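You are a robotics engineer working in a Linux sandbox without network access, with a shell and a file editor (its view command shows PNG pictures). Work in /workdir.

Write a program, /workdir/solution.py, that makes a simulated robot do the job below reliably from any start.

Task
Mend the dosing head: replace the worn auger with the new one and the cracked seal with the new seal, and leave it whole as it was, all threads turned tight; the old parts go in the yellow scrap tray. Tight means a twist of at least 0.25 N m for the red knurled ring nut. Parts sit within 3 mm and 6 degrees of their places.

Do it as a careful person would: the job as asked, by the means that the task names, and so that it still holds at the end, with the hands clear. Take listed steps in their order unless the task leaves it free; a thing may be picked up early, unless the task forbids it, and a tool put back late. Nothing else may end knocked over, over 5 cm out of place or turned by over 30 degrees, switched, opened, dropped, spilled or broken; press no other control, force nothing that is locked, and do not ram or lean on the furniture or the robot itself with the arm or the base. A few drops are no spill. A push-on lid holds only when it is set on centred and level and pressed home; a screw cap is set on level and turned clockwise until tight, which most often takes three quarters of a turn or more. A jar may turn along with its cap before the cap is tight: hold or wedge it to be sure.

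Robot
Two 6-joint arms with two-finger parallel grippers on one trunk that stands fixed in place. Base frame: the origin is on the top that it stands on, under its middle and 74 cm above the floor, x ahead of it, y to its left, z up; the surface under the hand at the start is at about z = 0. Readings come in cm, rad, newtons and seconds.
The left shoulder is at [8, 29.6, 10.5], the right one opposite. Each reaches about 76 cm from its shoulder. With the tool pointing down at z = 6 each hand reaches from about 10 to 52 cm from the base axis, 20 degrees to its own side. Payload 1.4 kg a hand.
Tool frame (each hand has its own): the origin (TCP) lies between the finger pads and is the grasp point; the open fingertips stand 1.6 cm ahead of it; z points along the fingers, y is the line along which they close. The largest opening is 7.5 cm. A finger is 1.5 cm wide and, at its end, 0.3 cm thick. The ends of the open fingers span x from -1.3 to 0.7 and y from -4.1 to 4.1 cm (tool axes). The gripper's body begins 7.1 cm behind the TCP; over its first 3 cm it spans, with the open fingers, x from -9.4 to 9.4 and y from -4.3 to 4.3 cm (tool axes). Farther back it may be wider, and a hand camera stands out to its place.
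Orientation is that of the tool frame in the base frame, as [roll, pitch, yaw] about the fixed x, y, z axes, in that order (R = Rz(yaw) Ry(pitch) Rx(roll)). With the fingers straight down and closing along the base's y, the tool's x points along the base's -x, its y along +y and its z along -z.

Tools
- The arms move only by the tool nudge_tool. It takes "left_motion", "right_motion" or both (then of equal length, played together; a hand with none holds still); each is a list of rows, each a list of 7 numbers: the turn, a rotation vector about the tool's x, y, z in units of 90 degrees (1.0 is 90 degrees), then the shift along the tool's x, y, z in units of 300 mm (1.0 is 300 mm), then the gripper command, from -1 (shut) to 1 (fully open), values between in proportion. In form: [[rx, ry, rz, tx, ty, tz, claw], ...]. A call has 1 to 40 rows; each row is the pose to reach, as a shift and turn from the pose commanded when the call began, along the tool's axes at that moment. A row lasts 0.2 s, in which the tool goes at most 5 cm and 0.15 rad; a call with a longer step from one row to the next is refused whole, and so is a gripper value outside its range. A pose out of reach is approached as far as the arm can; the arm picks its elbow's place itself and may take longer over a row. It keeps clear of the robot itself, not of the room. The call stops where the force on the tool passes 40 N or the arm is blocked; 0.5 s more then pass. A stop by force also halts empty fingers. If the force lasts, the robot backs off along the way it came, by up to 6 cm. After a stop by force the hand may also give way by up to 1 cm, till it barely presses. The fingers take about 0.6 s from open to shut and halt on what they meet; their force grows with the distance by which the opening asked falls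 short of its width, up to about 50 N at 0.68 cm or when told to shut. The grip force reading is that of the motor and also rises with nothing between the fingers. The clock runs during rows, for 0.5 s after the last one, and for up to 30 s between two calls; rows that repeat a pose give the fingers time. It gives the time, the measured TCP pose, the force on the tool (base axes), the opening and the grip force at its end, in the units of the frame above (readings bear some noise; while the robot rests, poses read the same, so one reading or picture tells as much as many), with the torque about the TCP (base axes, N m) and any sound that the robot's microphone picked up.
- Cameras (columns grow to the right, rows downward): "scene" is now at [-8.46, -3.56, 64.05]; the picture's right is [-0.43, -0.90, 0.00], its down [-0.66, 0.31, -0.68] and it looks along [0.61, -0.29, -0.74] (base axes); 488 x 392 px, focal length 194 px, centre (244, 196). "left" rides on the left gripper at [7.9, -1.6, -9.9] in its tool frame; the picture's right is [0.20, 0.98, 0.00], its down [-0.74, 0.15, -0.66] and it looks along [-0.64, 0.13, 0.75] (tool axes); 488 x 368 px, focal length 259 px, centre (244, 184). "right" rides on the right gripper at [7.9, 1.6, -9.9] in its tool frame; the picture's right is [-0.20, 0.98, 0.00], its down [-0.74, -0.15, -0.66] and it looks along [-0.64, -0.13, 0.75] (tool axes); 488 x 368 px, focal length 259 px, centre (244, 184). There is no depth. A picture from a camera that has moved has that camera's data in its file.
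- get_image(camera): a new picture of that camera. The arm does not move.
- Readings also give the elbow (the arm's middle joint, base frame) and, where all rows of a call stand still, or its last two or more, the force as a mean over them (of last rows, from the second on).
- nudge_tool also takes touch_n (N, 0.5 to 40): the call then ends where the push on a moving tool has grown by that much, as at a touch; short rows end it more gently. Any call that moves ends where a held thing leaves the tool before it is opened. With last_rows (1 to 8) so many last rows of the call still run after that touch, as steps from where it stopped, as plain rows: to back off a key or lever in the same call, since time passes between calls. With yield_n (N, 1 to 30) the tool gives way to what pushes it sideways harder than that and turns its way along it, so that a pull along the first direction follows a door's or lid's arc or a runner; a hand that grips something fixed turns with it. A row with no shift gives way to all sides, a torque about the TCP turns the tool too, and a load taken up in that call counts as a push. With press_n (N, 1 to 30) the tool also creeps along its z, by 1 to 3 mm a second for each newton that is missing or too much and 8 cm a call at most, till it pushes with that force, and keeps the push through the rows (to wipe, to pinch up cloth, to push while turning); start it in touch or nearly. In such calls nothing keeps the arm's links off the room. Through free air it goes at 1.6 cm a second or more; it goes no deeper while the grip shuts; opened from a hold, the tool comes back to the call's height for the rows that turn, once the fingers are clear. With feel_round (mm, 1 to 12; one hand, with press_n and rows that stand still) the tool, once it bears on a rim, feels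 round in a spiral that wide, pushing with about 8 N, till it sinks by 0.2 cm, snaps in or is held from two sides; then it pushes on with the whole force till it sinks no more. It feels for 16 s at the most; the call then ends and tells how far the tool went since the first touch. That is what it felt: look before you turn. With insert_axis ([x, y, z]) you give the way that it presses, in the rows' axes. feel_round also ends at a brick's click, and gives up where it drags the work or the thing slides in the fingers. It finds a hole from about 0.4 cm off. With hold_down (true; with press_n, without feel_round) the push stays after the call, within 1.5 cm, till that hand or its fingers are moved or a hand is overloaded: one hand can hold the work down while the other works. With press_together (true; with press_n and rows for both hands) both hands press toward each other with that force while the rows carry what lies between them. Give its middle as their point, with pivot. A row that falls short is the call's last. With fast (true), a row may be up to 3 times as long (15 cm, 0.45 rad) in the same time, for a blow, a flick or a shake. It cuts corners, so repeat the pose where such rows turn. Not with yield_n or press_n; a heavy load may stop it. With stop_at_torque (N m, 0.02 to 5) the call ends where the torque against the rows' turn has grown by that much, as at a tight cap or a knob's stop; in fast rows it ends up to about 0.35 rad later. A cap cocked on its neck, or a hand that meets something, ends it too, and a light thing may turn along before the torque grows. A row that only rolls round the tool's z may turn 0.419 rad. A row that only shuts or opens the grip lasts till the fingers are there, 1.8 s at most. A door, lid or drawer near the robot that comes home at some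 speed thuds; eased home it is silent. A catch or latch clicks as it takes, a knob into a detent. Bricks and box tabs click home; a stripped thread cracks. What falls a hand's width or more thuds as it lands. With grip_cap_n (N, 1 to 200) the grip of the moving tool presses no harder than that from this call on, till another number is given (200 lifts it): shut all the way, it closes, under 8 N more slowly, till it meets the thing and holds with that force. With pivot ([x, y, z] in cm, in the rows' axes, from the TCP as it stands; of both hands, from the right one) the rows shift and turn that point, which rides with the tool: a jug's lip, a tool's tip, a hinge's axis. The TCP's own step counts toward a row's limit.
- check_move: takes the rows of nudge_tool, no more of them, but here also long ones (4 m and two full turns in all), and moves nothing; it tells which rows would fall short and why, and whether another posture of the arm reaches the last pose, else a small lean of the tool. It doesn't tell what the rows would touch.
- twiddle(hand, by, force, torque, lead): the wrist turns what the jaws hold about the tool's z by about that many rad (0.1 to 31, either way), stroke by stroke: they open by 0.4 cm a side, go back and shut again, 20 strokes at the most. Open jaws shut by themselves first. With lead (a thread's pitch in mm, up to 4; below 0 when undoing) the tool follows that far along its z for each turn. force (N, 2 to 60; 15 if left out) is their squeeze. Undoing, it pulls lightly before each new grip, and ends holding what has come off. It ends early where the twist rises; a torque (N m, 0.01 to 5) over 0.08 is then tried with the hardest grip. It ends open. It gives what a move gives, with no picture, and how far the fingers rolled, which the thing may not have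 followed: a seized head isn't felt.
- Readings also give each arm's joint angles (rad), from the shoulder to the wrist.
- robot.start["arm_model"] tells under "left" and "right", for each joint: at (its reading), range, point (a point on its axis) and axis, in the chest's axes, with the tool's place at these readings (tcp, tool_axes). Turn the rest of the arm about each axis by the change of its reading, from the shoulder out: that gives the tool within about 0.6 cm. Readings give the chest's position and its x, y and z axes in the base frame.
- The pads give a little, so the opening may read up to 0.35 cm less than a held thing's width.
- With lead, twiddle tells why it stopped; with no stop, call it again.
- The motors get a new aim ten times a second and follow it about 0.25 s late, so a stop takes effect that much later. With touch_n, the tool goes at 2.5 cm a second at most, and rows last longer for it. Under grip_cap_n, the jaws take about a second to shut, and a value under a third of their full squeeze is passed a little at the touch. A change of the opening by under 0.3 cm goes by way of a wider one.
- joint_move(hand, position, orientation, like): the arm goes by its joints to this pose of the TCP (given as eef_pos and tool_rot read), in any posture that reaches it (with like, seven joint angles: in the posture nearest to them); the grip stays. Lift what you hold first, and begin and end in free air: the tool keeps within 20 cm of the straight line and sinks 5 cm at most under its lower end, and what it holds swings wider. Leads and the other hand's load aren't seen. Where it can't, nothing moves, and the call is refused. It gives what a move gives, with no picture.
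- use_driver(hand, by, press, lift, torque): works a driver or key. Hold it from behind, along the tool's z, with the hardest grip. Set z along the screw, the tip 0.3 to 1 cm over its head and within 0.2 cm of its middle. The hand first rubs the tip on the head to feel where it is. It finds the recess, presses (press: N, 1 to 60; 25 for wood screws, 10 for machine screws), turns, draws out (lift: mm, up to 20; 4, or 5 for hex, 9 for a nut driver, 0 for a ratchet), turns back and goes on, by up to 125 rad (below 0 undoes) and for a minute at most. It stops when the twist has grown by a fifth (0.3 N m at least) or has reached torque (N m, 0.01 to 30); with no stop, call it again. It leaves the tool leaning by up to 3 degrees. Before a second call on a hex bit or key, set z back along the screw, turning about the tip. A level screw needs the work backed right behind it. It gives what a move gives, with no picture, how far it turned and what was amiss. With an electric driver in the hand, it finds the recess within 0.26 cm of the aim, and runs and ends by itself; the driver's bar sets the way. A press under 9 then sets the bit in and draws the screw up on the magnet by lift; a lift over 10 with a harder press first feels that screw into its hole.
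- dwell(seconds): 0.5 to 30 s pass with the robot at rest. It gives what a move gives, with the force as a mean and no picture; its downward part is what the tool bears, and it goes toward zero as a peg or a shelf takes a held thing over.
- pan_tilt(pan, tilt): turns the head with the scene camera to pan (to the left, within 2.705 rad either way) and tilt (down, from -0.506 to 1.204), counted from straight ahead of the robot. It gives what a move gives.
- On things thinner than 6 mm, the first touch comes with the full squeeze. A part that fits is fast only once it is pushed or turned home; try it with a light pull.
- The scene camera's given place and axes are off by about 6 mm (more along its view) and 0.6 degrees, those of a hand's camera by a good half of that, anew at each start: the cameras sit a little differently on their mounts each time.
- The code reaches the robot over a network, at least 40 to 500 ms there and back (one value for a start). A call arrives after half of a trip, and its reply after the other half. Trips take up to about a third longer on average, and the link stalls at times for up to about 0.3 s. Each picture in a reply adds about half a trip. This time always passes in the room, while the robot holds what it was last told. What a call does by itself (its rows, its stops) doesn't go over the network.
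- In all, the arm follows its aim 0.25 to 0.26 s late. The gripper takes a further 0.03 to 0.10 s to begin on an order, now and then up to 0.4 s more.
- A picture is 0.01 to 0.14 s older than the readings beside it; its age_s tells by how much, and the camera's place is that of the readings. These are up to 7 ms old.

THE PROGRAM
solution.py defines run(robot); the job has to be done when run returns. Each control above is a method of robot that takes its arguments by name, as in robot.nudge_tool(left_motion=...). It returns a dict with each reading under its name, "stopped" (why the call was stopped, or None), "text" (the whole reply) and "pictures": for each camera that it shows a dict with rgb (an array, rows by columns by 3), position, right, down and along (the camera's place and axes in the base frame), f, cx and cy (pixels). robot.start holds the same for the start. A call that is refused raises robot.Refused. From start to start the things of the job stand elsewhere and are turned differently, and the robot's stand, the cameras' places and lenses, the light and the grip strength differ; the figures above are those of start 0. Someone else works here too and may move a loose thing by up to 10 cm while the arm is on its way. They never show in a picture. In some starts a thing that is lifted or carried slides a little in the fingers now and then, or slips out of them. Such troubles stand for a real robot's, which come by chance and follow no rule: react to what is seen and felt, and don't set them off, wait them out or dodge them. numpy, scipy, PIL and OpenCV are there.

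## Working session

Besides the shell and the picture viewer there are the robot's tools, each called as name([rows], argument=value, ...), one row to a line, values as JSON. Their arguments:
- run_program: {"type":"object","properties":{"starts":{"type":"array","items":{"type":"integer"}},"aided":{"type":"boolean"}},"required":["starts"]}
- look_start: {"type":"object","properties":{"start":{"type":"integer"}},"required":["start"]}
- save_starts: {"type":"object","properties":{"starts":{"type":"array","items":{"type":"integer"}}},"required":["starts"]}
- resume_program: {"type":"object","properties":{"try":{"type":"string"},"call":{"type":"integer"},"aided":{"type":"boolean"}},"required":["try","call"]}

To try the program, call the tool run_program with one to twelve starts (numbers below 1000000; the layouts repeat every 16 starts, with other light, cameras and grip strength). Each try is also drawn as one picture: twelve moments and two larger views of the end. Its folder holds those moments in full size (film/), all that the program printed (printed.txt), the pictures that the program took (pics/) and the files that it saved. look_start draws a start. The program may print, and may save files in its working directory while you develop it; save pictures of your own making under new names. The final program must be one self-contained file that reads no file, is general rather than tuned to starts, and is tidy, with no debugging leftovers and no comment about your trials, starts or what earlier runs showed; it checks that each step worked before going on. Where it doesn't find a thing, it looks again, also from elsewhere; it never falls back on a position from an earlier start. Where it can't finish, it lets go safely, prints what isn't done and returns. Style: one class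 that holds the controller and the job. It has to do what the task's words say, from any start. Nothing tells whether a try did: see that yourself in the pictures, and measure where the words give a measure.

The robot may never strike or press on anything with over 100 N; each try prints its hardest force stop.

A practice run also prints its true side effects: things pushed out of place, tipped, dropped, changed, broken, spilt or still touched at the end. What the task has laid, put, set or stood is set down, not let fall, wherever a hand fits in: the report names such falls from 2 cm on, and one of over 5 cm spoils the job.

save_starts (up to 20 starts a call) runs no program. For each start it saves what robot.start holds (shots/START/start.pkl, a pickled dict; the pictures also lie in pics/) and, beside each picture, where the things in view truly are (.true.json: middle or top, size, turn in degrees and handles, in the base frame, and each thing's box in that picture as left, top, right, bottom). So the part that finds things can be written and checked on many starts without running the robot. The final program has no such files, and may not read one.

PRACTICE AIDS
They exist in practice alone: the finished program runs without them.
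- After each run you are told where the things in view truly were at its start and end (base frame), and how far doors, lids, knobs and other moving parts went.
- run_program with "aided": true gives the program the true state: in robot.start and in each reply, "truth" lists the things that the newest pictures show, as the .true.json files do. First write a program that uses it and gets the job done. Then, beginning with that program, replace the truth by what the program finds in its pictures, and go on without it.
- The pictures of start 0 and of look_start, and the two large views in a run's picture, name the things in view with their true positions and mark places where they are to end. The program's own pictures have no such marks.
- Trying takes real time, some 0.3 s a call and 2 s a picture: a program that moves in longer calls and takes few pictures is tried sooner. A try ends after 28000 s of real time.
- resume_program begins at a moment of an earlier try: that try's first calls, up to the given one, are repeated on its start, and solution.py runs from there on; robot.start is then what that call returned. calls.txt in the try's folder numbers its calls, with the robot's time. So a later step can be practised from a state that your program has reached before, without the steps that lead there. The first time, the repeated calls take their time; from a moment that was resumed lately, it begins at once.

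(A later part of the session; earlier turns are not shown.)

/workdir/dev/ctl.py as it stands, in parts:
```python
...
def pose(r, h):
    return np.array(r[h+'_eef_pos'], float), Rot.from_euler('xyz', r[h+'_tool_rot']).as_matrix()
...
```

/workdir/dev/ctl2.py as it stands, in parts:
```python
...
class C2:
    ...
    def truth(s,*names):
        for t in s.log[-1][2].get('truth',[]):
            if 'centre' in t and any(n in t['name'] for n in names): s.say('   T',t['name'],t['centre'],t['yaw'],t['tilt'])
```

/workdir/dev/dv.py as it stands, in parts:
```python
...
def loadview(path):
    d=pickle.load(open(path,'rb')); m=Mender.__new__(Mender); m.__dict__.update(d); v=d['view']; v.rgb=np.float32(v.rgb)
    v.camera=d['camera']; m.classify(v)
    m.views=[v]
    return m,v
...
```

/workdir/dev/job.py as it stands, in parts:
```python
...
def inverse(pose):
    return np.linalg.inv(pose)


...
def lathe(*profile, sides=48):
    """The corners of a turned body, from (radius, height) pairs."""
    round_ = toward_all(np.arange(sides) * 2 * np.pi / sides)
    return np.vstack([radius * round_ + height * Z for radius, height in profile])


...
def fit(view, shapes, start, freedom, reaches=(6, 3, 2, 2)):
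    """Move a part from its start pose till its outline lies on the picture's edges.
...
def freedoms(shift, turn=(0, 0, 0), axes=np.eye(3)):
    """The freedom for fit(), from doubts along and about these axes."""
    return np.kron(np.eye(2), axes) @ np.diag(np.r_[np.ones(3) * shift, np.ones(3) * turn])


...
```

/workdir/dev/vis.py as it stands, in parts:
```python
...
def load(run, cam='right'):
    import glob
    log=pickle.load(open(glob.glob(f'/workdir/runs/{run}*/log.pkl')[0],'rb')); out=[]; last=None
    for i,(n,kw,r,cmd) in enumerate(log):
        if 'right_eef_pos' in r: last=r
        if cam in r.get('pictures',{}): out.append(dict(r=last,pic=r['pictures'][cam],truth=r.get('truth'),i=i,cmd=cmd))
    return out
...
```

```bash
cd /workdir; cat src/d_see.py src/e_find.py
```

```text
    # ------------------------------------------------------------ sight

    def look(self, camera="right"):
        picture = self.robot.get_image(camera=camera)["pictures"][camera]
        view = SimpleNamespace(rgb=picture["rgb"].astype(np.float32), focal=picture["f"],
                               centre=np.array([picture["cx"], picture["cy"]]),
                               pose=camera_pose(picture), camera=camera, gap=self.gap)
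        if camera == "right":
            self.note_pose(view.pose @ inverse(self.given_mount))
            view.reading = self.joints - self.zero
            view.pose = self.pose @ self.mount
        self.classify(view)
        self.views.append(view)
        return view

    def classify(self, view):
        """Add to a view the masks of the materials, of the ground and of what the hand leaves open."""
        camera, (red, blue) = view.camera, tints(view.rgb)
        if camera not in self.table_tint:
            green = (red < -0.08) & (blue < -0.05) & (red + blue < -0.25)
            self.table_tint[camera] = np.median(red[green]), np.median(blue[green])
        view.masks = colours(red - self.table_tint[camera][0], blue - self.table_tint[camera][1])
        view.ground = view.masks["table"].copy()
        if self.head is not None:
            on_plate = silhouette(view, [box(7.9, 6.4, 0, 0.8)], self.head) > 0
            view.ground |= on_plate & (red < self.table_tint[camera][0] + 0.05)
        view.bare = cv2.erode(np.uint8(view.ground), np.ones((5, 5)))
        view.light = np.log(view.rgb.mean(2) + 6)
        view.open = np.ones(red.shape, bool)
        if camera == "right":
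            gripper = [finger(-1, view.gap), finger(1, view.gap), box(2, 9, -9, -7.1)]
            hidden = silhouette(view, gripper, view.pose @ inverse(self.mount))
            view.open = cv2.dilate(hidden, np.ones((3, 3))) == 0

    def match(self, view, inside, outside, level, core, rim, headings):
        """How well each place on a level shows a shape of one mask within a rim of another.

        core and rim are masks over a pattern's own coordinates. Returns the places, and at each
        the best score and its heading.
        """
        places = CELLS + self.base + Z * level
        pixels = project(view, places)
        inner, outer = sample(inside, pixels), sample(outside, pixels)
        x, y = np.meshgrid(*[np.arange(-10, 10.01, CELL)] * 2)
        scores = []
        for heading in headings:
            along, across = x * np.cos(heading) + y * np.sin(heading), y * np.cos(heading) - x * np.sin(heading)
            kernels = [np.float32(shape(along, across)) for shape in (core, rim)]
            scores.append(np.prod([cv2.filter2D(image, -1, kernel / kernel.sum())
                                   for image, kernel in zip((inner, outer), kernels)], 0))
        return places, np.max(scores, 0), np.asarray(headings)[np.argmax(scores, 0)]

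    def find_head(self):
        """Find the head's blue plate with the scene camera, moving the arm if it is in the way."""
        def within(x, y):
            return lambda along, across: (abs(along) < x) & (abs(across) < y)

        for heading in (None, -30 * DEG, 60 * DEG):
            if heading is not None:
                self.travel(hand(self.base + 24 * toward(heading) + Z * 22, heading, 20 * DEG))
            view = self.look("scene")
            places, scores, headings = self.match(
                view, view.masks["plate"], view.masks["table"], 0.8,
                lambda *at: within(7.4, 5.9)(*at) & ~within(4.6, 3.9)(*at),
                lambda *at: within(9, 7.5)(*at) & ~within(7.8, 6.3)(*at), np.arange(0, 180, 5) * DEG)
            best = np.unravel_index(scores.argmax(), scores.shape)
            if scores[best] > 0.25:
                self.head = frame(places[best] * [1, 1, 0], headings[best] * Z)
                self.posts["head"] = self.head[:3, 3], 3.2, TUBE_FOOT + TUBE_LENGTH
                return
        raise Setback("the dosing head was not found")

    def sight_head(self, view, rough):
        """Fit the closed head in a picture, allowing for an arm that is not yet calibrated."""
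        start, masks = self.head, view.masks
        if rough:
            nut = project(view, put(start, Z * (NUT_FOOT + NUT_HEIGHT / 2)))
            _, _, sizes, middles = cv2.connectedComponentsWithStats(np.uint8(masks["red"]))
            blob = np.argmin(norm(middles - nut)[1:] + 1000 * (sizes[1:, 4] < 900)) + 1
            start = moved(start, np.subtract(*on_level(view, [middles[blob], nut], NUT_FOOT + 2)))
        shapes = [([PLATE], masks["plate"], masks["table"]),
                  ([NUT + Z * NUT_FOOT], masks["red"], ~masks["red"] & (view.rgb.max(2) > 60))]
        return fit(view, shapes, start, freedoms(2.0, 0.1), (16, 10, 6, 3, 2, 2))

    def calibrate(self):
        """Find the joints' zeros, the hand camera's true mount and the head's place."""
        sightings, first_guess = [], self.head
        for offset, lean, distance, height in SURVEY:
            heading = self.heading(self.head[:3, 3]) + offset * DEG
            place = self.head[:3, 3] - distance * toward(heading) + Z * height
            joints = self.raised(hand(place, heading, lean * DEG), height)
            if joints is None:
                continue
            self.travel(self.forward(joints))
            view = self.look()
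            seen = self.sight_head(view, rough=not sightings)
            if seen.points > 110:
                doubt = 0.5 * seen.doubt + np.diag([0.08] * 3 + [0.003] * 3) ** 2
                sightings.append((view, inverse(view.pose) @ seen.pose,
                                  np.linalg.inv(np.linalg.cholesky(doubt))))
                self.adjust(sightings, first_guess)
        if len(sightings) < 4:
            raise Setback("the hand camera did not get enough good views of the head")
        for view in self.views:
            self.classify(view)
        motor = lattice((-0.7, 0, 0.7), (7, 8, 9), [2.5])
        sides = [self.head, self.head @ frame(turn=np.pi * Z)]
        self.head = min(sides, key=lambda head: sum(
            sample(view.bare, project(view, put(head, motor))[None]).sum() for view in self.views))

    def adjust(self, sightings, first_guess):
        """Fit the zeros, the mount and the head to the sightings and to the fingertips' pixels."""
        doubts = np.r_[0.01, 0.02, 0.02, 0.03, 0.03, 0.06, [0.4] * 3, [0.007] * 3, 1.0, 1.0, 0.1]
        views = [view for view, _, _ in sightings]
        tips = np.array([[0.75, side * (self.gap / 2 + 0.155), 1.58] for side in (-1, 1)])
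        eye = SimpleNamespace(pose=self.mount, focal=views[0].focal, centre=views[0].centre)
        tip_pixels = [fingertip(views, guess) for guess in project(eye, tips)] if len(views) > 3 else None

        def model(amounts):
            zero, shift, turn, place, heading = np.split(amounts * doubts, [6, 9, 12, 14])
            return (zero, moved(self.given_mount, shift, turn),
                    moved(first_guess, np.r_[place, 0], heading * Z))

        def misses(amounts):
            zero, eye.pose, head = model(amounts)
            parts = [weights @ between(head, self.forward(view.reading + zero) @ eye.pose @ seen)
                     for view, seen, weights in sightings]
            if tip_pixels is not None:
                parts.append((project(eye, tips) - tip_pixels).ravel() / 0.6)
            return np.concatenate(parts + [amounts])

        zero, self.mount, self.head = model(
            least_squares(misses, np.zeros(len(doubts)), loss="soft_l1", f_scale=2.5).x)
        self.joints = self.joints - self.zero + zero
        self.pose, self.zero = self.forward(self.joints), zero
        self.posts["head"] = self.head[:3, 3], *self.posts["head"][1:]
        for view in self.views:
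            if view.camera == "right":
                view.pose = self.forward(view.reading + zero) @ self.mount

    # ------------------------------------------------------------ room on the table

    def fixed_height(self, points, margin=0.0):
        """The height of the head's plate, block or motor at each point, 0 beside them."""
        x, y, _ = np.moveaxis(put(inverse(self.head), points), -1, 0)
        return np.max([top * ((x > x0 - margin) & (x < x1 + margin) & (y > y0 - margin) & (y < y1 + margin))
                       for x0, x1, y0, y1, top in FIXED], 0)

    def blocked(self, points):
        """Which points may lie in something: no picture shows bare ground behind or under them."""
        column = points[..., None, :] * [[1, 1, share] for share in (0, 0.3, 0.6, 1)]
        flat = column.reshape(len(points), -1, 3)
        bare = np.max([sample(view.bare, project(view, flat)) for view in self.views[-14:]], 0)
        fixed = self.fixed_height(points, 0.3)
        taken = np.where(fixed > 1, False, bare.reshape(column.shape[:-1]).max(-1) < 0.9)
        taken |= points[..., 2] < self.fixed_height(points) + 0.3 * (fixed > 1) * fixed
        for place, radius, height in self.posts.values():
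            taken |= (norm((points - place)[..., :2]) < radius) & (points[..., 2] < height)
        return taken

    def roomiest(self, choices, gap):
        """Of (cost, tool poses) pairs, the cheapest that is in reach and leaves room for the hand."""
        points = hand_points(gap + 0.4)
        points = np.array([np.vstack([put(pose, points) for pose in poses]) for _, poses in choices])
        crowding = (self.blocked(points) * np.interp(points[..., 2], [3, 12], [1, 0.05])).sum(1)
        for index in np.argsort(crowding + [cost for cost, _ in choices]):
            poses = choices[index][1]
            if all(self.posture(moved(pose, Z * up)) is not None for pose in poses for up in (3, 0)):
                return poses[0]
        raise Setback("there is no grip within reach")

    def free_spots(self, off_head):
        """Places within easy reach that have bare table round them, the best first."""
        places = (CELLS + self.base)[::2, ::2]
        bare = ~self.blocked(places + Z * 0.3) & (self.fixed_height(places) == 0)
        room = cv2.distanceTransform(np.uint8(bare), cv2.DIST_L2, 5)[::3, ::3] * 2 * CELL
        places = places[::3, ::3]
        reach, off = norm(places - self.base), norm(places - self.head[:3, 3])
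        good = (reach > 23) & (reach < 42) & (off > off_head) & (room > 3.5)
        if not good.any():
            raise Setback("there is no free place on the table")
        return places[good][np.argsort((0.05 * (reach + off) - np.minimum(room, 7))[good])]

    def find_tray(self):
        """The middle of the scrap tray's floor, and the heading of its long sides."""
        view = self.look("scene")
        places = CELLS + self.base + Z * 2.5
        yellow = np.uint8(sample(view.masks["yellow"], project(view, places)) > 0.5)
        patches = cv2.findContours(cv2.dilate(yellow, np.ones((3, 3))), cv2.RETR_EXTERNAL, cv2.CHAIN_APPROX_SIMPLE)[0]
        for middle, sides, angle in map(cv2.minAreaRect, patches):
            if 11 < min(sides) * CELL < 18 and 14 < max(sides) * CELL < 22:
                place = places[round(middle[1]), round(middle[0])] * [1, 1, 0] + Z * TRAY_FLOOR
                return place, (angle + 90 * (sides[1] > sides[0])) * DEG
        raise Setback("the scrap tray is not in view")

    # ------------------------------------------------------------ finding the parts

    def look_at(self, place, offset=0.0, distance=9.0):
        """Point the fingers at a place from some way off and take a picture."""
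        for lean in np.array([0, 10, -10, 20, -20, 30, 40, 50, 60]) * DEG:
            pose = hand(place, self.heading(place) + offset, lean) @ frame(-distance * Z)
            if self.posture(pose) is not None and self.is_clear(put(pose, hand_points(self.gap))):
                self.travel(pose)
                return self.look()
        if distance > 20:
            raise Setback("a place cannot be looked at")
        return self.look_at(place, offset, distance + 4)

    def sight(self, view, part, start, shift=0.4, turn=0.02):
        """Fit a part in a picture near its start pose. Returns its pose, or None."""
        if part.marks is AUGER:
            middle, heading = put(start, Z * AUGER_LENGTH / 2), bearing(start[:3, 2])
            score, pose = max((fit_auger(view, part.colour, lying(middle, heading + flip),
                                         freedoms((0.5, 0.5, 0.3), 0.12)[:, [0, 1, 2, 5]]) for flip in (0, np.pi)),
                              key=lambda seen: seen[0])
            return pose if score > 0.5 else None
        mask = view.masks[part.colour] & view.open
        shapes = [([part.marks], mask, ~mask & view.open)]
        seen = fit(view, shapes, start, freedoms(shift, np.multiply(turn, [1, 1, 0]), start[:3, :3]),
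                   (12, 6, 3, 2, 2))
        return seen.pose if seen.points > 25 and seen.share > 0.3 else None

    def spots(self, view, part):
        """The poses that the patches of a part's colour and size in a picture suggest."""
        if part.marks is AUGER:
            return self.auger_spots(view, part)
        count, labels, boxes, middles = cv2.connectedComponentsWithStats(
            np.uint8(view.masks[part.colour] & view.open))
        poses = []
        for label in np.nonzero(boxes[1:, 4] > 25)[0] + 1:
            middle = part.marks[:, 2].mean()
            place = on_level(view, middles[label], middle)
            for _ in range(2):
                place = on_level(view, middles[label], middle + self.fixed_height(place))
            pose = frame(place - Z * middle)
            patch = np.uint8(labels == label)
            round_it = (cv2.dilate(patch, np.ones((13, 13))) > cv2.dilate(patch, np.ones((7, 7)))) & view.open
            size = boxes[label, 4] / (silhouette(view, [part.marks], pose).sum() + 1)
            if (0.25 < size < 1.4 and 12 < norm(place - self.base) < 64
                    and view.ground[round_it].sum() > 0.3 * round_it.sum()):
                poses.append(pose)
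        return poses

    def auger_spots(self, view, part):
        places = (CELLS + self.base)[::2, ::2]
        places = places + Z * (AUGER_RADIUS + self.fixed_height(places))[..., None]
        pixels = project(view, places)
        places = places[(sample(view.masks[part.colour] & view.open, pixels) > 0.5) & (places[..., 2] < 2)
                        & (sample(cv2.blur(np.float32(view.ground), (31, 31)), pixels) > 0.2)]
        if len(places) == 0:
            return []
        headings = np.arange(0, 360, 12) * DEG
        scores = np.array([likeness(view, part.colour, places, np.tile(toward(heading), (len(places), 1)))
                           for heading in headings])
        heading, place = np.unravel_index(scores.argmax(), scores.shape)
        pose = self.sight(view, part, lying(places[place], headings[heading]))
        return [] if pose is None else [pose]

    def inspect(self, part, guess):
        """Look closely where a part may be. Returns whether it was found there or near by."""
        view = self.look_at(put(guess, part.marks.mean(0)))
        for start in [guess] + self.spots(view, part):
            pose = self.sight(view, part, start, (0.6, 0.6, 0.2))
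            if pose is not None:
                part.pose = pose
                return True
        return False

    def locate(self, part):
        """Find a part: where it was last, where the pictures suggest, then all over the table."""
        tried = []

        def found_at(guesses):
            for guess in guesses:
                if all(norm((guess - other)[:2, 3]) > 3 for other in tried):
                    tried.append(guess)
                    if self.inspect(part, guess):
                        return True
            return False

        known = [] if part.pose is None else [part.pose]
        if found_at(known) or any(found_at(self.spots(view, part)) for view in self.views[:-15:-1]):
            return
        for reach, heading, offset in SEARCH:
            view = self.look_at(self.base + reach * toward(heading * DEG), offset * DEG, 17)
            if found_at(self.spots(view, part)):
                return
        part.pose = None
        raise Setback(f"the {part.name} was not found")
```

```bash
cd /workdir; cat src/f_handle.py src/g_job.py; cat dev/drv.py dev/dv.py dev/show.py dev/ed.py dev/build.sh
```

```text
    # ------------------------------------------------------------ picking and placing

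    def must(self, done, what):
        if not done:
            raise Setback(f"{what} ({self.reply['stopped'] or 'the hand fell short'})")

    def rise(self, height, step=1.5):
        goal = self.raised(self.pose, self.pose[2, 3] + height, 0)
        return goal is not None and self.line(self.forward(goal), step)

    def descend(self, goal, touch):
        """Go down to the goal, slowly at the end; with touch, on till the hand bears on something."""
        way = [moved(goal, Z * up) for up in (2, 1.2, 0.7, 0.35, 0.15, 0) if goal[2, 3] + up < self.pose[2, 3]]
        if not touch:
            return self.must(self.through(way), "the hand met something on its way down")
        for depth in (0.7, 1.3):
            self.through(way + [moved(goal, -Z * (depth - up)) for up in (0.5, 0.25, 0)], free=False)
            way, height = [], (self.pose - goal)[2, 3]
            self.must(not self.reply["stopped"] and height < 0.8, "the hand met something on its way down")
            if height + depth > 0.4:
                return

    def lowest(self, pose, gap):
        return min(put(pose, finger(side, gap))[:, 2].min() for side in (-1, 1))

    def close_on(self, part, grasp, above=3.0, touch=False):
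        """Come down to the grasp, aimed anew by a last look, and take hold of the part.

        With touch the fingertips go down to what the part lies on, which tells how it is held.
        """
        self.travel(moved(grasp, Z * above))
        seen = self.sight(self.look(), part, part.pose, (0.4, 0.4, 0.3))
        middle = part.marks.mean(0) if part.marks is not AUGER else Z * AUGER_LENGTH / 2
        if seen is None or norm(put(seen, middle) - put(part.pose, middle)) > 1.5:
            raise Setback(f"the {part.name} is no longer where it was")
        grasp, part.pose = moved(grasp, put(seen, middle) - put(part.pose, middle)), seen
        self.descend(grasp, touch)
        if touch:
            seen = moved(seen, Z * (self.lowest(self.pose, self.gap) - put(seen, part.hull)[:, 2].min()))
        else:
            self.settle(grasp, within=(0.3, 0.3, 0.15))
        hold = inverse(self.pose) @ seen
        self.grip(0)
        if abs(self.gap - part.width) > 0.2:
            raise Setback(f"the fingers did not get hold of the {part.name}")
        # The fingers draw the part into their middle plane.
        hold = moved(hold, turn=np.cross(hold[:3, 2], hold[:3, 2] * [1, 0, 1]))
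        part.in_hand, self.held = moved(hold, -Y * hold[1, 3]), part
        self.posts.pop(part.name, None)

    def lift(self):
        self.must(self.rise(3), f"the {self.held.name} could not be lifted")
        self.check_hold()

    def check_hold(self):
        """Look at the part in the fingers and note how it sits there now."""
        part, view = self.held, self.look()
        start = self.pose @ part.in_hand
        if part.marks is AUGER:
            axes = np.c_[np.cross(self.pose[:3, 1], start[:3, 2]), self.pose[:3, 1], start[:3, 2]]
            score, pose = fit_auger(view, part.colour, start, freedoms((0.08, 0.08, 0.6), 0.02, axes)[:, [0, 1, 2, 4]])
            seen = score > 0.35
        else:
            mask = view.masks[part.colour]
            best = fit(view, [([part.marks], mask, ~mask & view.open)], start,
                       freedoms((0.4, 0.05, 0.08), (0.01, 0.05, 0.01), self.pose[:3, :3]), (14, 8, 4, 2, 2))
            seen, pose = best.points > 20, best.pose
        if not seen or abs(self.gap - part.width) > 0.25:
            raise Setback(f"the {part.name} is not in the fingers as it should be")
        part.in_hand = inverse(self.pose) @ pose
        return view

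    def upright_at(self, place, offset=0.0):
        """The tool pose that stands the held part upright at a place."""
        tool = inverse(self.held.in_hand)
        return frame(place, (self.heading(place) + offset - bearing(tool[:3, 1]) + np.pi / 2) * Z) @ tool

    def let_go(self, rise=3.0):
        part, self.held = self.held, None
        part.pose = self.pose @ part.in_hand
        self.grip(part.width + 1.4)
        self.rise(rise)

    def set_down(self, goal, above=3.0):
        self.travel(moved(goal, Z * above))
        self.descend(goal, touch=True)
        self.let_go()

    def sight_plate(self, view):
        """The head's pose as this picture shows it, or as calibrated if the picture shows too little."""
        seen = fit(view, [([PLATE], view.masks["plate"], view.masks["table"])], self.head,
                   freedoms(0.2, 0.006), (5, 3, 2, 2))
        return seen.pose if seen.points > 40 else self.head

    def on_head(self, part):
        return part.pose is not None and norm((part.pose - self.head)[:2, 3]) < 1.2 and part.pose[2, 2] > 0.9

    def scrap(self, part):
        """Lay the held part in the scrap tray: the auger at its far end, the seal at its near end."""
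        middle, length = self.find_tray()
        along = toward(length) * np.sign(toward(length) @ (middle - self.base))
        spot = middle + along * (3 if part.marks is AUGER else -3)
        across = self.heading(spot) + wrapped(length + np.pi / 2 - self.heading(spot), np.pi)
        for heading in (across, self.heading(spot)):
            goal = hand(spot, heading, -10 * DEG if part.marks is AUGER else 0)
            hull = put(goal @ part.in_hand, part.hull)
            lowest = min(hull[:, 2].min(), self.lowest(goal, 0))
            shift = spot - (hull.min(0) + hull.max(0)) / 2
            goal = moved(goal, [*shift[:2], spot[2] + 0.3 - lowest])
            if self.posture(goal) is not None and self.posture(moved(goal, Z * 5)) is not None:
                break
        self.travel(moved(goal, Z * 5))
        view = self.look()
        round_it = project(view, spot + 3 * toward_all(np.arange(36) * 10 * DEG))[None]
        if sample(view.masks["table"], round_it).sum() > 2:
            self.look_at(self.head[:3, 3] + Z * 9)
            raise Setback("the scrap tray is no longer where it was")
        self.descend(goal, touch=False)
        self.let_go(5)

    # ------------------------------------------------------------ the rings

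    def pick_ring(self, ring):
        self.grip(ring.width + 1.6)
        self.locate(ring)
        place, choices, mounted = ring.pose[:3, 3], [], self.on_head(ring)
        for offset, lean in lattice(range(-90, 91, 15), (0, 10, 20, 30)):
            pose = hand(place, self.heading(place) + offset * DEG, lean * DEG) @ frame([-0.15, 0, -1.25])
            pose = moved(pose, Z * (place[2] + 0.25 * mounted - self.lowest(pose, 0)))
            choices.append((abs(offset) / 100 + lean / 8, [pose]))
        self.close_on(ring, self.roomiest(choices, self.gap), 2.5, touch=not mounted)
        self.lift()

    def park_ring(self, ring):
        spot = self.free_spots(11)[0]
        self.set_down(self.upright_at(spot))
        self.posts[ring.name] = spot, 2.5, RING_HEIGHT

    def mount_ring(self, ring, height):
        """Set the held ring on the spigot, with its foot at that height."""
        if ring.in_hand[2, 2] > -np.cos(14 * DEG):
            self.park_ring(ring)
            self.pick_ring(ring)
        self.travel(self.upright_at(self.head[:3, 3] + Z * (SOCKET_TOP + 2.5)))
        goal = self.upright_at(put(self.sight_plate(self.check_hold()), Z * height))
        above = moved(goal, Z * (SOCKET_TOP + 0.4 - height))
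        self.descend(above, touch=False)
        self.settle(above)
        self.press(7, feel_round=5)
        if (self.pose - goal)[2, 3] > 0.6:
            self.rise(2)
            raise Setback(f"the {ring.name} would not go over the spigot")
        self.let_go()

    # ------------------------------------------------------------ the augers

    def auger_grip(self, pose, along=AUGER_GRIP, lean=-30, turn=0, tilt=0):
        """A grip on a lying auger, with the fingertips on the ground; by default one to stand it up."""
        place = put(pose, Z * along)
        tool = hand(place, bearing(pose[:3, 2]) + turn * DEG) @ frame(turn=tilt * DEG * X)
        tool = tool @ frame(turn=-lean * DEG * Y)
        depth = self.lowest(tool, 3.2) - (place[2] - AUGER_RADIUS)
        return tool @ frame(Z * depth / -tool[2, 2])

    def pick_auger(self, auger):
        self.grip(3.2)
        self.locate(auger)
        choices = [(0, [self.auger_grip(auger.pose)])]
        for along, lean, turn, tilt in lattice((2.1, 3, 3.9, 4.8, 5.7), range(-30, 41, 10), (0, 180),
                                               (-16, -8, 0, 8, 16)):
            cost = 1 + abs(along - 3.6) / 4 + abs(lean) / 50 + abs(tilt) / 5
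            choices.append((cost, [self.auger_grip(auger.pose, along, lean, turn, tilt)]))
        self.close_on(auger, self.roomiest(choices, self.gap), touch=True)
        self.lift()

    def lay_auger(self, auger):
        """Lay the held auger where there is room for a grip that can stand it up."""
        tool, choices = inverse(auger.in_hand), []
        for rank, spot in enumerate(self.free_spots(12)[:60]):
            for offset in range(-120, 121, 30):
                pose = lying(spot + Z * AUGER_RADIUS, self.heading(spot) + offset * DEG)
                choices.append((rank / 60, [pose @ tool, self.auger_grip(pose)]))
        self.set_down(self.roomiest(choices, 3.2))

    def pull_auger(self, auger):
        """Draw the auger out of its socket."""
        self.grip(4.5)
        place = auger.pose[:3, 3]
        grasp = hand(place + Z * 6.1, self.heading(place), 50 * DEG)
        self.travel(moved(grasp, Z * 4))
        self.descend(grasp, touch=False)
        self.settle(grasp, within=(0.25, 0.25, 0.5))
        self.grip(0)
        if abs(self.gap - auger.width) > 0.25:
            raise Setback(f"the fingers did not get hold of the {auger.name}")
        auger.in_hand, self.held = inverse(self.pose) @ auger.pose, auger
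        self.posts["head"] = place, 2.4, SOCKET_TOP
        self.must(self.line(moved(self.pose, Z * 3), 0.6), f"the {auger.name} would not come out")

    # ------------------------------------------------------------ the nut and the tube

    def straddle(self):
        """Bring the open fingers round the nut, from the side and past the tube."""
        self.grip(FULL_GAP)
        heading = self.heading(self.head[:3, 3])
        self.travel(hand(self.head[:3, 3] - 7.5 * toward(heading) + Z * 11.5, heading))
        self.line(hand(self.head[:3, 3] + Z * 11.5, heading))
        head = self.sight_plate(self.look())
        grasp = hand(put(head, Z * (NUT_FOOT + 3.85)), heading)
        self.descend(grasp, touch=False)
        self.settle(grasp)

    def unscrew(self, tube):
        self.straddle()
        self.roll(STROKE / 2)
        for stroke in range(6):
            self.grip(0, 30)
            if abs(self.gap - 5.65) > 0.4:
                raise Setback("the fingers did not get hold of the ring nut")
            self.roll(-STROKE)
            self.grip(FULL_GAP)
            self.roll(STROKE if stroke < 5 else STROKE / 2)
        tube.pose = self.head @ frame(Z * (NUT_FOOT + NUT_RISE))
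        self.leave_nut()

    def leave_nut(self):
        heading = self.heading(self.head[:3, 3])
        self.rise(11.5 - self.pose[2, 3])
        self.line(hand(self.head[:3, 3] - 7.5 * toward(heading) + Z * 11.5, heading))

    def pick_tube(self, tube):
        self.grip(tube.width + 2.4)
        place = tube.pose[:3, 3]
        drop = NUT_HANG - NUT_RISE if place[2] > NUT_FOOT else 0.0
        grasp = hand(place + Z * (drop + 5.9), self.heading(place), 30 * DEG)
        self.close_on(tube, grasp, 4)
        tube.in_hand = tube.in_hand @ frame(Z * (drop - NUT_HANG))
        self.must(self.line(moved(self.pose, Z * 1.5), 0.4), "the tube would not come off")
        self.must(self.line(moved(self.pose, Z * (8.3 if drop else 4)), 1.2), "the tube would not come off")
        if drop:
            self.posts["head"] = self.head[:3, 3], 2.4, AUGER_FOOT + AUGER_LENGTH
        self.check_hold()

    def park_tube(self, tube):
        spot = self.free_spots(16)[0]
        goal = self.upright_at(spot)
        self.travel(moved(goal, Z * 2))
        self.line(moved(goal, Z * (1 - NUT_HANG)), 0.6)
        self.descend(moved(goal, -Z * NUT_HANG), touch=True)
        tube.in_hand = tube.in_hand @ frame(Z * NUT_HANG)
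        self.let_go(5)
        self.posts[tube.name] = spot, 3.0, TUBE_LENGTH

    def mount_tube(self, tube):
        """Lower the held tube over the auger, till it stands on the brass ring."""
        goal = self.upright_at(put(self.head, Z * (TUBE_FOOT - NUT_HANG)))
        above = moved(goal, Z * (AUGER_FOOT + AUGER_LENGTH + 0.5 - TUBE_FOOT))
        self.travel(moved(above, Z * NUT_HANG))
        self.check_hold()
        goal = self.upright_at(put(self.head, Z * (TUBE_FOOT - NUT_HANG)))
        above = moved(goal, Z * (AUGER_FOOT + AUGER_LENGTH + 0.2 - TUBE_FOOT))
        self.descend(above, touch=False)
        self.settle(above, put(tube.in_hand, Z * NUT_HANG))
        self.line(moved(goal, -0.4 * Z), 0.4, free=False, touch_n=9)
        if (self.pose - goal)[2, 3] > 0.55:
            self.line(above, 1.2)
            raise Setback("the tube would not go down over the auger")
        self.let_go(4)
        tube.pose = self.head @ frame(Z * (NUT_FOOT + NUT_RISE))
        self.posts["head"] = self.head[:3, 3], 3.2, TUBE_FOOT + TUBE_LENGTH

    def screw_down(self):
        self.straddle()
        for _ in range(10):
            self.roll(-STROKE / 2 - self.twist())
            self.grip(0, 8)
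            if abs(self.gap - 5.65) > 0.4:
                raise Setback("the fingers did not get hold of the ring nut")
            tight = False
            if not self.roll(STROKE, stop_at_torque=0.15):
                self.grip(0)
                tight = not self.roll(0.6, 0.02, stop_at_torque=0.35)
            self.grip(FULL_GAP)
            if tight:
                break
        self.roll(-self.twist())
        self.leave_nut()

    def twist(self):
        """How far the hand is rolled from its own heading."""
        return wrapped(self.heading(self.pose[:3, 3]) - bearing(-self.pose[:3, 0]))

    # ------------------------------------------------------------ the job

    def carry(self, part, pick, place, *details):
        """A step that picks a part, unless it is in the fingers already, and places it."""
        def step():
            if self.held is part:
                self.check_hold()
            else:
                pick(part)
            place(part, *details)
        return step

    def recover(self):
        """After a setback: note a part that is gone from the fingers, and get into free air."""
        part = self.held
        if part and abs(self.gap - part.width) > 0.25:
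            place = put(self.pose @ part.in_hand, Z * part.hull[:, 2].max() / 2) * [1, 1, 0]
            place += Z * self.fixed_height(place)
            part.pose = lying(place + Z * AUGER_RADIUS, 0) if part.marks is AUGER else frame(place)
            self.held = None
        if not self.held:
            self.grip(self.gap + 1.4)
        self.rise(3)

    def attempt(self, name, step, tries=6):
        for _ in range(tries):
            try:
                step()
                return True
            except (Setback, self.robot.Refused) as trouble:
                print(f"Trying to {name}: {trouble}")
                self.recover()
        return False
import sys, traceback
from dv import *
class D(Dev):
    TRACE=('sight_plate','roomiest')
    def grip(s,gap,force=200):
        super().grip(gap,force)
        if gap==0 and force==200: s.where('grip')
    def press(s,*a,**k):
        s.where('before'); super().press(*a,**k); s.where('pressed'); s.say(*[f'{k}:{v}' for k,v in s.reply.items() if not k.startswith(('left','right','chest','head','text','pic','truth','time'))])
    def check_hold(s):
        a=s.held.in_hand; v=super().check_hold(); s.say('hold',fmt(a),'->',fmt(s.held.in_hand)); return v
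    def let_go(s,*a):
        s.where('let go'); n=s.held.name; super().let_go(*a); s.look(); s.true(n)
    def recover(s):
        s.say('SETBACK',sys.exc_info()[1],[f.name for f in traceback.extract_tb(sys.exc_info()[2])][2:]); super().recover()
    def go(s,name,step):
        if not s.attempt(name,step,3): raise RuntimeError('gave up: '+name)
        s.save(name)
    def parts(m):
        at=lambda z: m.head@frame(Z*z)
        m.tube=new_part('tube','red',NUT,np.vstack([NUT,TUBE+Z*NUT_HANG]),2.65,at(NUT_FOOT))
        m.worn=new_part('worn auger','rust',AUGER,AUGER,1.8,at(AUGER_FOOT))
        m.auger=new_part('new auger','steel',AUGER,AUGER,1.8)
        m.brass=new_part('brass ring','yellow',RING,RING,4.04,at(6.0))
        m.old=new_part('cracked seal','tan',RING,RING,4.04,at(5.2))
        m.seal=new_part('new seal','blue',RING,RING,4.04)
    def relink(m):
        for p in (m.worn,m.auger): p.marks=p.hull=AUGER
"""Development harness: logging, truth and checkpoints around the real class."""
import pickle, sys, time, glob, os
from job import *
import job
np.set_printoptions(precision=2, suppress=True, linewidth=250)
class Spy:
    def __init__(s, robot):
        s._r=robot; s.start=robot.start; s.n=0; s.truth={}; s.Refused=robot.Refused; s.last=None; s.t=0; s.log=open('moves.txt','w')
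    def __getattr__(s, name):
        f=getattr(s._r,name)
        def call(**kw):
            r=f(**kw); s.n+=1; s.t=r.get('time_s',s.t)
            if name=='get_image': s.truth={t['name']:t for t in r.get('truth',[]) if 'centre' in t}; s.last=r
            else: print(s.n,name,'%.0fs'%s.t,r.get('right_eef_pos'),r.get('right_tool_rot'),'F',r.get('right_mean force',r.get('right_wrist_force')),'T',r.get('right_torque'),'gap',r.get('right_finger_gap'),r.get('right_finger_force'),r.get('stopped') or '',*[f'{k}:{v}' for k,v in r.items() if 'sound' in k or 'reach' in k],file=s.log,flush=True)
            return r
        return call
def fmt(x):
    if isinstance(x,np.ndarray) and x.shape==(4,4): return "<%.2f %.2f %.2f|z %.2f %.2f %.2f|x@%.0f>"%(*x[:3,3],*x[:3,2],np.degrees(bearing(x[:3,0])))
    if isinstance(x,SimpleNamespace): return '{'+' '.join(f'{k}={fmt(v)}' for k,v in vars(x).items() if k in('pose','points','share','name','score'))+'}'
    if isinstance(x,(float,np.floating)): return f'{x:.2f}'
    if isinstance(x,(tuple,list)): return '('+', '.join(fmt(v) for v in x[:6])+')'
    return str(x)[:90]
class Dev(Mender):
    TRACE=()
    def __init__(s, robot, state=None):
        s.f=open('dev.txt','w'); spy=Spy(robot)
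        if state:
            s.__dict__.update(pickle.load(open(state,'rb'))); spy.n=s.calls; s.robot=spy
        else: super().__init__(spy)
        for name in s.TRACE: s.trace(name)
    def trace(s,name):
        f=getattr(s,name)
        def g(*a,**k):
            r=f(*a,**k); s.say(name,*[getattr(x,'name',None) or fmt(x) for x in a if not hasattr(x,'rgb') and not isinstance(x,list)],'->',fmt(r)); return r
        setattr(s,name,g)
    def say(s,*a): print(s.robot.n,f'{s.robot.t:.0f}s',*a,file=s.f,flush=True)
    def state(s,views=12):
        d={k:v for k,v in s.__dict__.items() if k not in('robot','f') and not callable(v)}; d['calls']=s.robot.n; d['views']=s.views[-views:] if views else []; return d
    def save(s,tag):
        pickle.dump(s.state(),open(f'state_{tag}.pkl','wb')); s.say('SAVED',tag)
    def look(s,camera='right'):
        v=super().look(camera); v.n=s.robot.n; v.truth=s.robot.truth
        d=s.state(0); d['view']=SimpleNamespace(**{k:x for k,x in vars(v).items() if k not in('masks','rgb','open','ground','bare')},rgb=np.uint8(v.rgb)); d['camera']=camera
        pickle.dump(d,open(f'view{s.robot.n:03d}.pkl','wb')); return v
    def play(s,aims,**o):
        r=super().play(aims,**o)
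        if not r: s.say('STOP',s.pose[:3,3],s.force,(s.reply['stopped'] or 'out of reach')[:110])
        for k,v in s.reply.items():
            if 'sound' in k or 'heard' in k: s.say('SOUND',k,v)
        return r
    def where(s,*a): s.say(*a,fmt(s.pose),'F',s.force,'T',s.reply['right_torque'],'gap',s.gap)
    def true(s,*names):
        for k,t in s.robot.truth.items():
            if any(n in k for n in names): s.say('    T',k,t['centre'],t['yaw'],t['tilt'])
def loadview(path):
    d=pickle.load(open(path,'rb')); m=Mender.__new__(Mender); m.__dict__.update(d); v=d['view']; v.rgb=np.float32(v.rgb)
    v.camera=d['camera']; m.classify(v)
    m.views=[v]
    return m,v
def draw(v,items,sc=3,crop=None):
    im=cv2.resize(np.uint8(255*(v.rgb[...,::-1]/255)**0.75),None,fx=sc,fy=sc,interpolation=cv2.INTER_CUBIC)
    for bodies,pose,col in items:
        P,_=outline(v,bodies,pose,1.5)
        for u,w in project(v,put(pose,P)):
            if abs(u)<2000 and abs(w)<2000: cv2.circle(im,(int(u*sc),int(w*sc)),0 if sc<4 else 1,col,-1)
    if crop is not None:
        u,w=(project(v,crop[0])*sc).astype(int); h=int(crop[1]*sc); im=cv2.copyMakeBorder(im,h*3,h*3,h*3,h*3,0)[max(0,w+2*h):max(0,w+2*h)+2*h,max(0,u+2*h):max(0,u+2*h)+2*h]
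        if im.shape[:2]!=(2*h,2*h): im=np.zeros((2*h,2*h,3),np.uint8)
    im=im[::-1,::-1].copy() if v.camera=='right' else im
    cv2.putText(im,str(getattr(v,'n','')),(4,16),0,0.55,(0,255,255),1); return im
def sheet(ims,cols,name='z'):
    ims=list(ims)
    while len(ims)%cols: ims.append(ims[0]*0)
    cv2.imwrite(f'/workdir/pics/{name}.png',np.vstack([np.hstack(ims[i:i+cols]) for i in range(0,len(ims),cols)]))
import sys
from dv import *
# show.py run cols scale sel(comma list of view numbers or a:b of index)
d=sys.argv[1]; fs=sorted(glob.glob(f'/workdir/runs/{d}/view*.pkl')); a=sys.argv[4]
fs=eval('fs['+a+']') if ':' in a else [f'/workdir/runs/{d}/view{int(i):03d}.pkl' for i in a.split(',')]
ims=[]
for f in fs:
    m,v=loadview(f); it=[]
    if m.held: it.append(([m.held.marks],m.pose@m.held.in_hand,(0,255,255)))
    im=draw(v,it,2)[:736]; sc=float(sys.argv[3])/2
    if len(sys.argv)>5:
        k=np.uint8(v.masks[sys.argv[5]]&v.open); k=cv2.resize(k,None,fx=2,fy=2,interpolation=0)[:736]; k=k[::-1,::-1] if v.camera=='right' else k
        cv2.drawContours(im,cv2.findContours(np.ascontiguousarray(k),cv2.RETR_LIST,1)[0],-1,(255,0,255),1)
    im=cv2.resize(im,None,fx=sc,fy=sc,interpolation=cv2.INTER_AREA); cv2.putText(im,str(v.n),(4,36),0,0.6,(0,255,255),1); ims.append(im)
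sheet(ims,int(sys.argv[2]))
def sub(p,*pairs):
    s=open('/workdir/src/'+p).read()
    for a,b in zip(pairs[::2],pairs[1::2]):
        assert s.count(a)==1,(p,a,s.count(a)); s=s.replace(a,b)
    open('/workdir/src/'+p,'w').write(s)
def cut(p,a,b,new):
    s=open('/workdir/src/'+p).read(); i=s.index(a); j=s.index(b,i) if b else len(s); open('/workdir/src/'+p,'w').write(s[:i]+new+s[j:])
cat /workdir/src/[a-z]_*.py > /workdir/dev/job.py
```

```bash
cd /workdir; cat runs/029_start23/dev.txt | tail -45; ls runs/029_start23; cd dev; python show.py 029_start23 2 1.5 133,135 yellow
```

```text
106 184s     T cracked seal [20.6, -7.1, 0.8] -19.0 0
106 184s SAVED old
109 188s roomiest 5.65 -> <44.82 -15.12 1.90|z 0.00 -0.00 -1.00|x@141>
113 198s grip <44.89 -14.75 2.08|z 0.01 -0.00 -1.00|x@141> F [-1.9 -0.9  5.4] T [0.0, 0.03, 0.0] gap 4.05
115 199s hold <0.17 0.00 1.60|z -0.01 -0.00 -1.00|x@141> -> <0.34 -0.01 1.59|z 0.03 -0.00 -1.00|x@141>
117 204s hold <0.34 -0.01 1.59|z 0.03 -0.00 -1.00|x@141> -> <0.33 -0.02 1.61|z 0.02 -0.00 -1.00|x@141>
117 204s sight_plate -> <33.54 -19.97 0.31|z 0.00 0.00 1.00|x@-44>
120 210s before <33.80 -19.84 9.56|z -0.02 -0.01 -1.00|x@-160> F [ 0.5 -0.9  0.8] T [0.04, 0.06, 0.06] gap 4.05
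121 229s pressed <33.82 -19.87 7.15|z 0.01 -0.00 -1.00|x@-160> F [0.6  0.27 7.57] T [0.24, 0.09, 0.01] gap 4.03
121 229s stopped:None the right tool went since the first touch:[-0.04, -0.03, -0.02]
121 229s let go <33.82 -19.87 7.15|z 0.01 -0.00 -1.00|x@-160> F [0.6  0.27 7.57] T [0.24, 0.09, 0.01] gap 4.03
124 232s     T new seal [33.6, -20.2, 5.6] 114.0 0
124 232s SAVED seal
127 236s roomiest 5.60 -> <39.67 -34.58 1.78|z 0.00 -0.00 -1.00|x@172>
131 243s grip <39.45 -34.40 1.91|z -0.00 -0.00 -1.00|x@173> F [ 1.4 -0.8  7.2] T [0.01, -0.07, -0.07] gap 4.04
133 245s hold <-0.10 0.00 1.59|z 0.01 0.00 -1.00|x@-116> -> <-0.19 -0.01 1.62|z 0.02 0.00 -1.00|x@-116>
135 248s hold <-0.19 -0.01 1.62|z 0.02 0.00 -1.00|x@-116> -> <-0.25 -0.03 1.67|z 0.01 0.00 -1.00|x@-116>
135 248s sight_plate -> <33.36 -20.06 0.30|z 0.00 0.00 1.00|x@-44>
138 254s before <33.19 -20.07 9.65|z -0.01 -0.00 -1.00|x@-160> F [-0.4 -0.3  0.5] T [0.03, 0.01, 0.05] gap 4.04
139 272s pressed <33.10 -20.27 9.21|z -0.01 0.02 -1.00|x@-160> F [-0.05  0.38  7.53] T [0.02, -0.11, 0.05] gap 4.05
139 272s stopped:None the right tool went since the first touch:[-0.02, -0.1, -0.05]
140 273s SETBACK the brass ring would not go over the spigot ['mount_ring']
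142 275s hold <-0.25 -0.03 1.67|z 0.01 0.00 -1.00|x@-116> -> <-0.34 -0.04 1.72|z 0.02 0.00 -1.00|x@-116>
144 276s hold <-0.34 -0.04 1.72|z 0.02 0.00 -1.00|x@-116> -> <-0.41 -0.05 1.77|z -0.00 0.00 -1.00|x@-116>
144 276s sight_plate -> <33.53 -20.05 0.24|z 0.00 0.00 1.00|x@-44>
147 282s before <33.14 -20.20 9.70|z 0.01 0.00 -1.00|x@-160> F [ 0.7 -0.8  0. ] T [-0.03, 0.07, 0.02] gap 4.05
148 300s pressed <33.10 -20.39 9.12|z 0.00 0.02 -1.00|x@-160> F [-0.15  0.26  7.48] T [0.1, -0.09, 0.03] gap 4.05
148 300s stopped:None the right tool went since the first touch:[0.02, -0.15, -0.03]
149 301s SETBACK the brass ring would not go over the spigot ['mount_ring']
151 303s hold <-0.41 -0.05 1.77|z -0.00 0.00 -1.00|x@-116> -> <-0.43 -0.05 1.80|z 0.02 -0.00 -1.00|x@-116>
153 304s hold <-0.43 -0.05 1.80|z 0.02 -0.00 -1.00|x@-116> -> <-0.48 -0.07 1.83|z 0.01 -0.00 -1.00|x@-116>
153 304s sight_plate -> <33.50 -20.07 0.24|z 0.00 0.00 1.00|x@-44>
156 310s before <33.01 -20.20 9.85|z -0.01 -0.01 -1.00|x@-160> F [ 0.2 -0.3  0.5] T [0.02, 0.05, 0.06] gap 4.05
157 328s pressed <32.95 -20.43 9.17|z -0.01 0.01 -1.00|x@-160> F [0.01 0.5  7.54] T [0.12, -0.01, 0.02] gap 4.05
157 328s stopped:None the right tool went since the first touch:[0.0, -0.19, -0.02]
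158 330s SETBACK the brass ring would not go over the spigot ['mount_ring']
159 331s Traceback (most recent call last):
  File "solution.py", line 13, in run
    m.go('rings',m.carry(m.brass,m.pick_ring,m.mount_ring,6.0))
    ~~~~^^^^^^^^^^^^^^^^^^^^^^^^^^^^^^^^^^^^^^^^^^^^^^^^^^^^^^^
  File "/workdir/dev/drv.py", line 17, in go
    if not s.attempt(name,step,3): raise RuntimeError('gave up: '+name)
                                   ^^^^^^^^^^^^^^^^^^^^^^^^^^^^^^^^^^^^
RuntimeError: gave up: rings

calls.txt
dev.txt
film
film.png
moves.txt
pics
printed.txt
solution.py
state_brass.pkl
state_loose.pkl
state_old.pkl
state_seal.pkl
state_tube.pkl
state_worn.pkl
view001.pkl
view003.pkl
view005.pkl
view007.pkl
view009.pkl
view011.pkl
view013.pkl
view015.pkl
view019.pkl
view051.pkl
view056.pkl
view062.pkl
view068.pkl
view070.pkl
view074.pkl
view077.pkl
view079.pkl
view084.pkl
view089.pkl
view092.pkl
view094.pkl
view099.pkl
view100.pkl
view102.pkl
view106.pkl
view109.pkl
view111.pkl
view115.pkl
view117.pkl
view124.pkl
view127.pkl
view129.pkl
view133.pkl
view135.pkl
view142.pkl
view144.pkl
view151.pkl
view153.pkl
view160.pkl
```

View /workdir/pics/z.png

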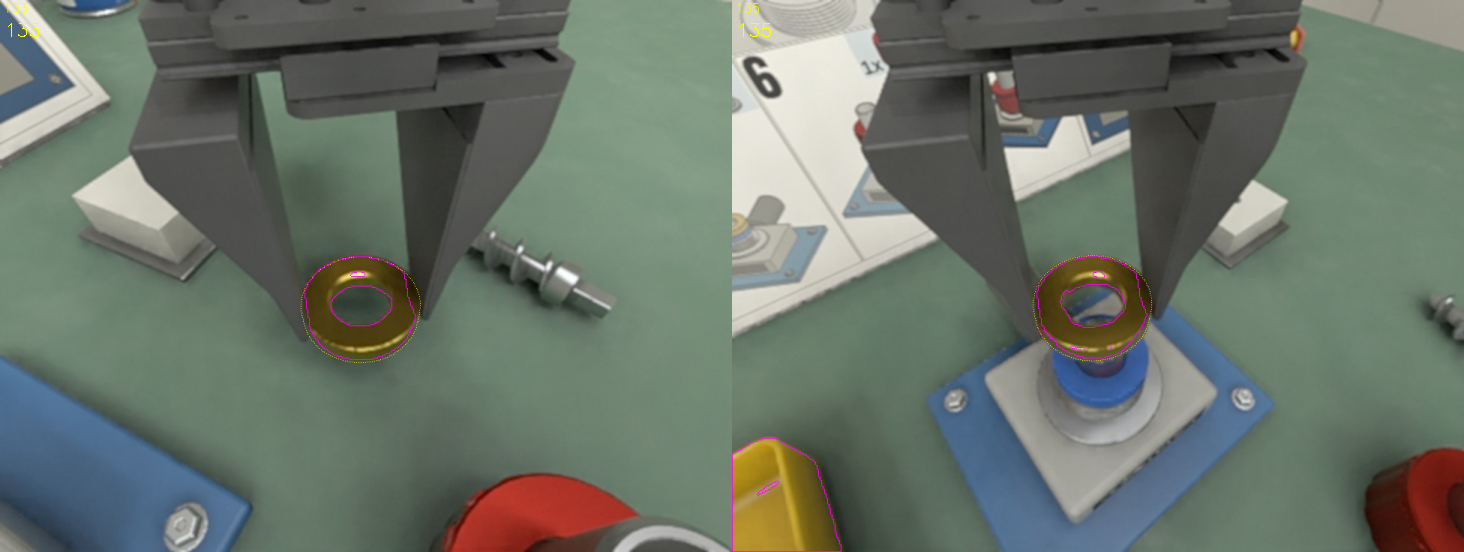

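```bash
cd /workdir/dev; cat > r1.py <<'E'
from dv import *
def rounded(R,b,h=0.8):
    a=np.linspace(0,np.pi/2,5)
    return lathe(*[(R-b+b*np.sin(t),b-b*np.cos(t)) for t in a],*[(R-b+b*np.sin(t),h-b+b*np.cos(t)) for t in a])
for run,ns in (('029_start23',(115,117,133,135,142,144)),('029_start28',None),('029_start16',None)):
    for f in sorted(glob.glob(f'/workdir/runs/{run}/view*.pkl')):
        d=pickle.load(open(f,'rb'))
        if d['camera']!='right' or not d['held'] or d['held'].name not in('brass ring','new seal'): continue
        m,v=loadview(f); p=m.held; mask=v.masks[p.colour]
        out=[]
        for b in (0.1,0.2,0.3,0.4):
            st=p.in_hand.copy(); st[2,3]=1.6
            s=fit(v,[([rounded(2.1,b)],mask,~mask&v.open)],m.pose@st,freedoms((0.6,0.3,0.6),(0.005,0.005,0.005),m.pose[:3,:3]),(14,8,4,2,2))
            h=inverse(m.pose)@s.pose; out.append('%5.2f %5.2f %5.2f n%d'%(*h[:3,3],s.points))
        t=v.truth.get(p.name) or [t for k,t in v.truth.items() if p.name in k][:1]
        print(run[-2:],v.n,p.name[:5],' | '.join(out))
E
python r1.py
```

```text
23 84 brass  0.12 -0.02  1.82 n61 |  0.23 -0.02  1.64 n61 |  0.27  0.01  1.54 n50 | -0.14 -0.07  1.89 n62
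23 115 new s  0.40 -0.00  1.53 n82 |  0.53  0.03  1.33 n81 |  0.66  0.05  1.12 n73 |  0.80  0.08  0.90 n69
23 117 new s  0.28 -0.03  1.69 n91 |  0.40  0.00  1.51 n87 |  0.51  0.03  1.32 n79 |  0.64  0.05  1.13 n73
23 133 brass -0.23 -0.02  1.69 n71 | -0.08  0.00  1.47 n70 |  0.07  0.03  1.25 n67 |  0.23  0.06  1.03 n66
23 135 brass -0.39 -0.04  1.87 n63 | -0.25 -0.02  1.66 n59 | -0.08  0.00  1.42 n54 |  0.07  0.03  1.21 n53
23 142 brass -0.45 -0.05  1.86 n53 | -0.35 -0.03  1.70 n53 | -0.23 -0.01  1.51 n54 | -0.07  0.01  1.29 n49
23 144 brass -0.56 -0.07  1.98 n54 | -0.42 -0.05  1.78 n58 | -0.31 -0.02  1.60 n58 | -0.15  0.01  1.38 n54
23 151 brass -0.45 -0.05  1.83 n54 | -0.34 -0.04  1.66 n56 | -0.22 -0.01  1.47 n54 | -0.05  0.01  1.23 n53
23 153 brass -0.56 -0.09  1.97 n62 | -0.44 -0.06  1.78 n62 | -0.33 -0.04  1.60 n63 | -0.20 -0.02  1.41 n66
23 160 brass -0.45 -0.06  1.84 n61 | -0.36 -0.04  1.68 n60 | -0.21 -0.01  1.46 n62 | -0.08  0.01  1.27 n57
28 88 brass -0.15 -0.05  1.89 n51 | -0.15 -0.05  1.82 n51 | -0.13 -0.05  1.74 n63 | -0.06 -0.04  1.58 n66
28 118 new s -0.04 -0.01  1.52 n87 |  0.07  0.03  1.33 n85 |  0.20  0.05  1.13 n77 |  0.34  0.08  0.92 n71
28 120 new s -0.15 -0.04  1.68 n88 | -0.04 -0.01  1.50 n86 |  0.07  0.01  1.32 n85 |  0.19  0.04  1.13 n82
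28 135 brass  0.16 -0.01  1.68 n77 |  0.29  0.02  1.48 n71 |  0.40  0.04  1.29 n72 |  0.53  0.07  1.08 n67
28 137 brass  0.03 -0.04  1.84 n58 |  0.08 -0.03  1.72 n51 |  0.00 -0.06  1.75 n55 |  0.07 -0.04  1.61 n62
28 143 brass  0.03 -0.06  1.83 n61 |  0.11 -0.03  1.67 n59 |  0.16 -0.01  1.55 n59 |  0.23  0.02  1.41 n56
28 145 brass -0.02 -0.07  1.88 n56 | -0.02 -0.07  1.81 n57 |  0.04 -0.06  1.68 n65 |  0.14 -0.03  1.51 n71
28 152 brass  0.03 -0.05  1.82 n65 |  0.10 -0.03  1.68 n63 |  0.17 -0.01  1.54 n59 |  0.28  0.02  1.35 n51
28 154 brass -0.13 -0.10  2.00 n51 | -0.02 -0.06  1.82 n54 |  0.02 -0.06  1.71 n67 |  0.10 -0.04  1.55 n68
28 161 brass  0.02 -0.06  1.80 n55 |  0.04 -0.05  1.71 n59 |  0.12 -0.03  1.55 n62 |  0.23  0.01  1.36 n60
16 84 brass  0.26 -0.02  1.89 n69 |  0.24 -0.02  1.85 n49 |  0.09 -0.07  1.94 n51 |  0.04 -0.08  1.93 n61
16 115 new s  0.17 -0.03  1.53 n88 |  0.29 -0.01  1.35 n87 |  0.42  0.01  1.15 n82 |  0.56  0.03  0.94 n77
16 117 new s  0.13 -0.04  1.59 n86 |  0.24 -0.01  1.41 n88 |  0.36  0.01  1.24 n85 |  0.48  0.02  1.04 n81
16 134 brass -0.85 -0.01  1.64 n82 | -0.69  0.01  1.44 n81 | -0.53  0.03  1.23 n78 | -0.37  0.05  1.02 n79
16 136 brass -0.96 -0.02  1.76 n76 | -0.79  0.01  1.54 n76 | -0.62  0.02  1.31 n75 | -0.45  0.04  1.09 n71
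```

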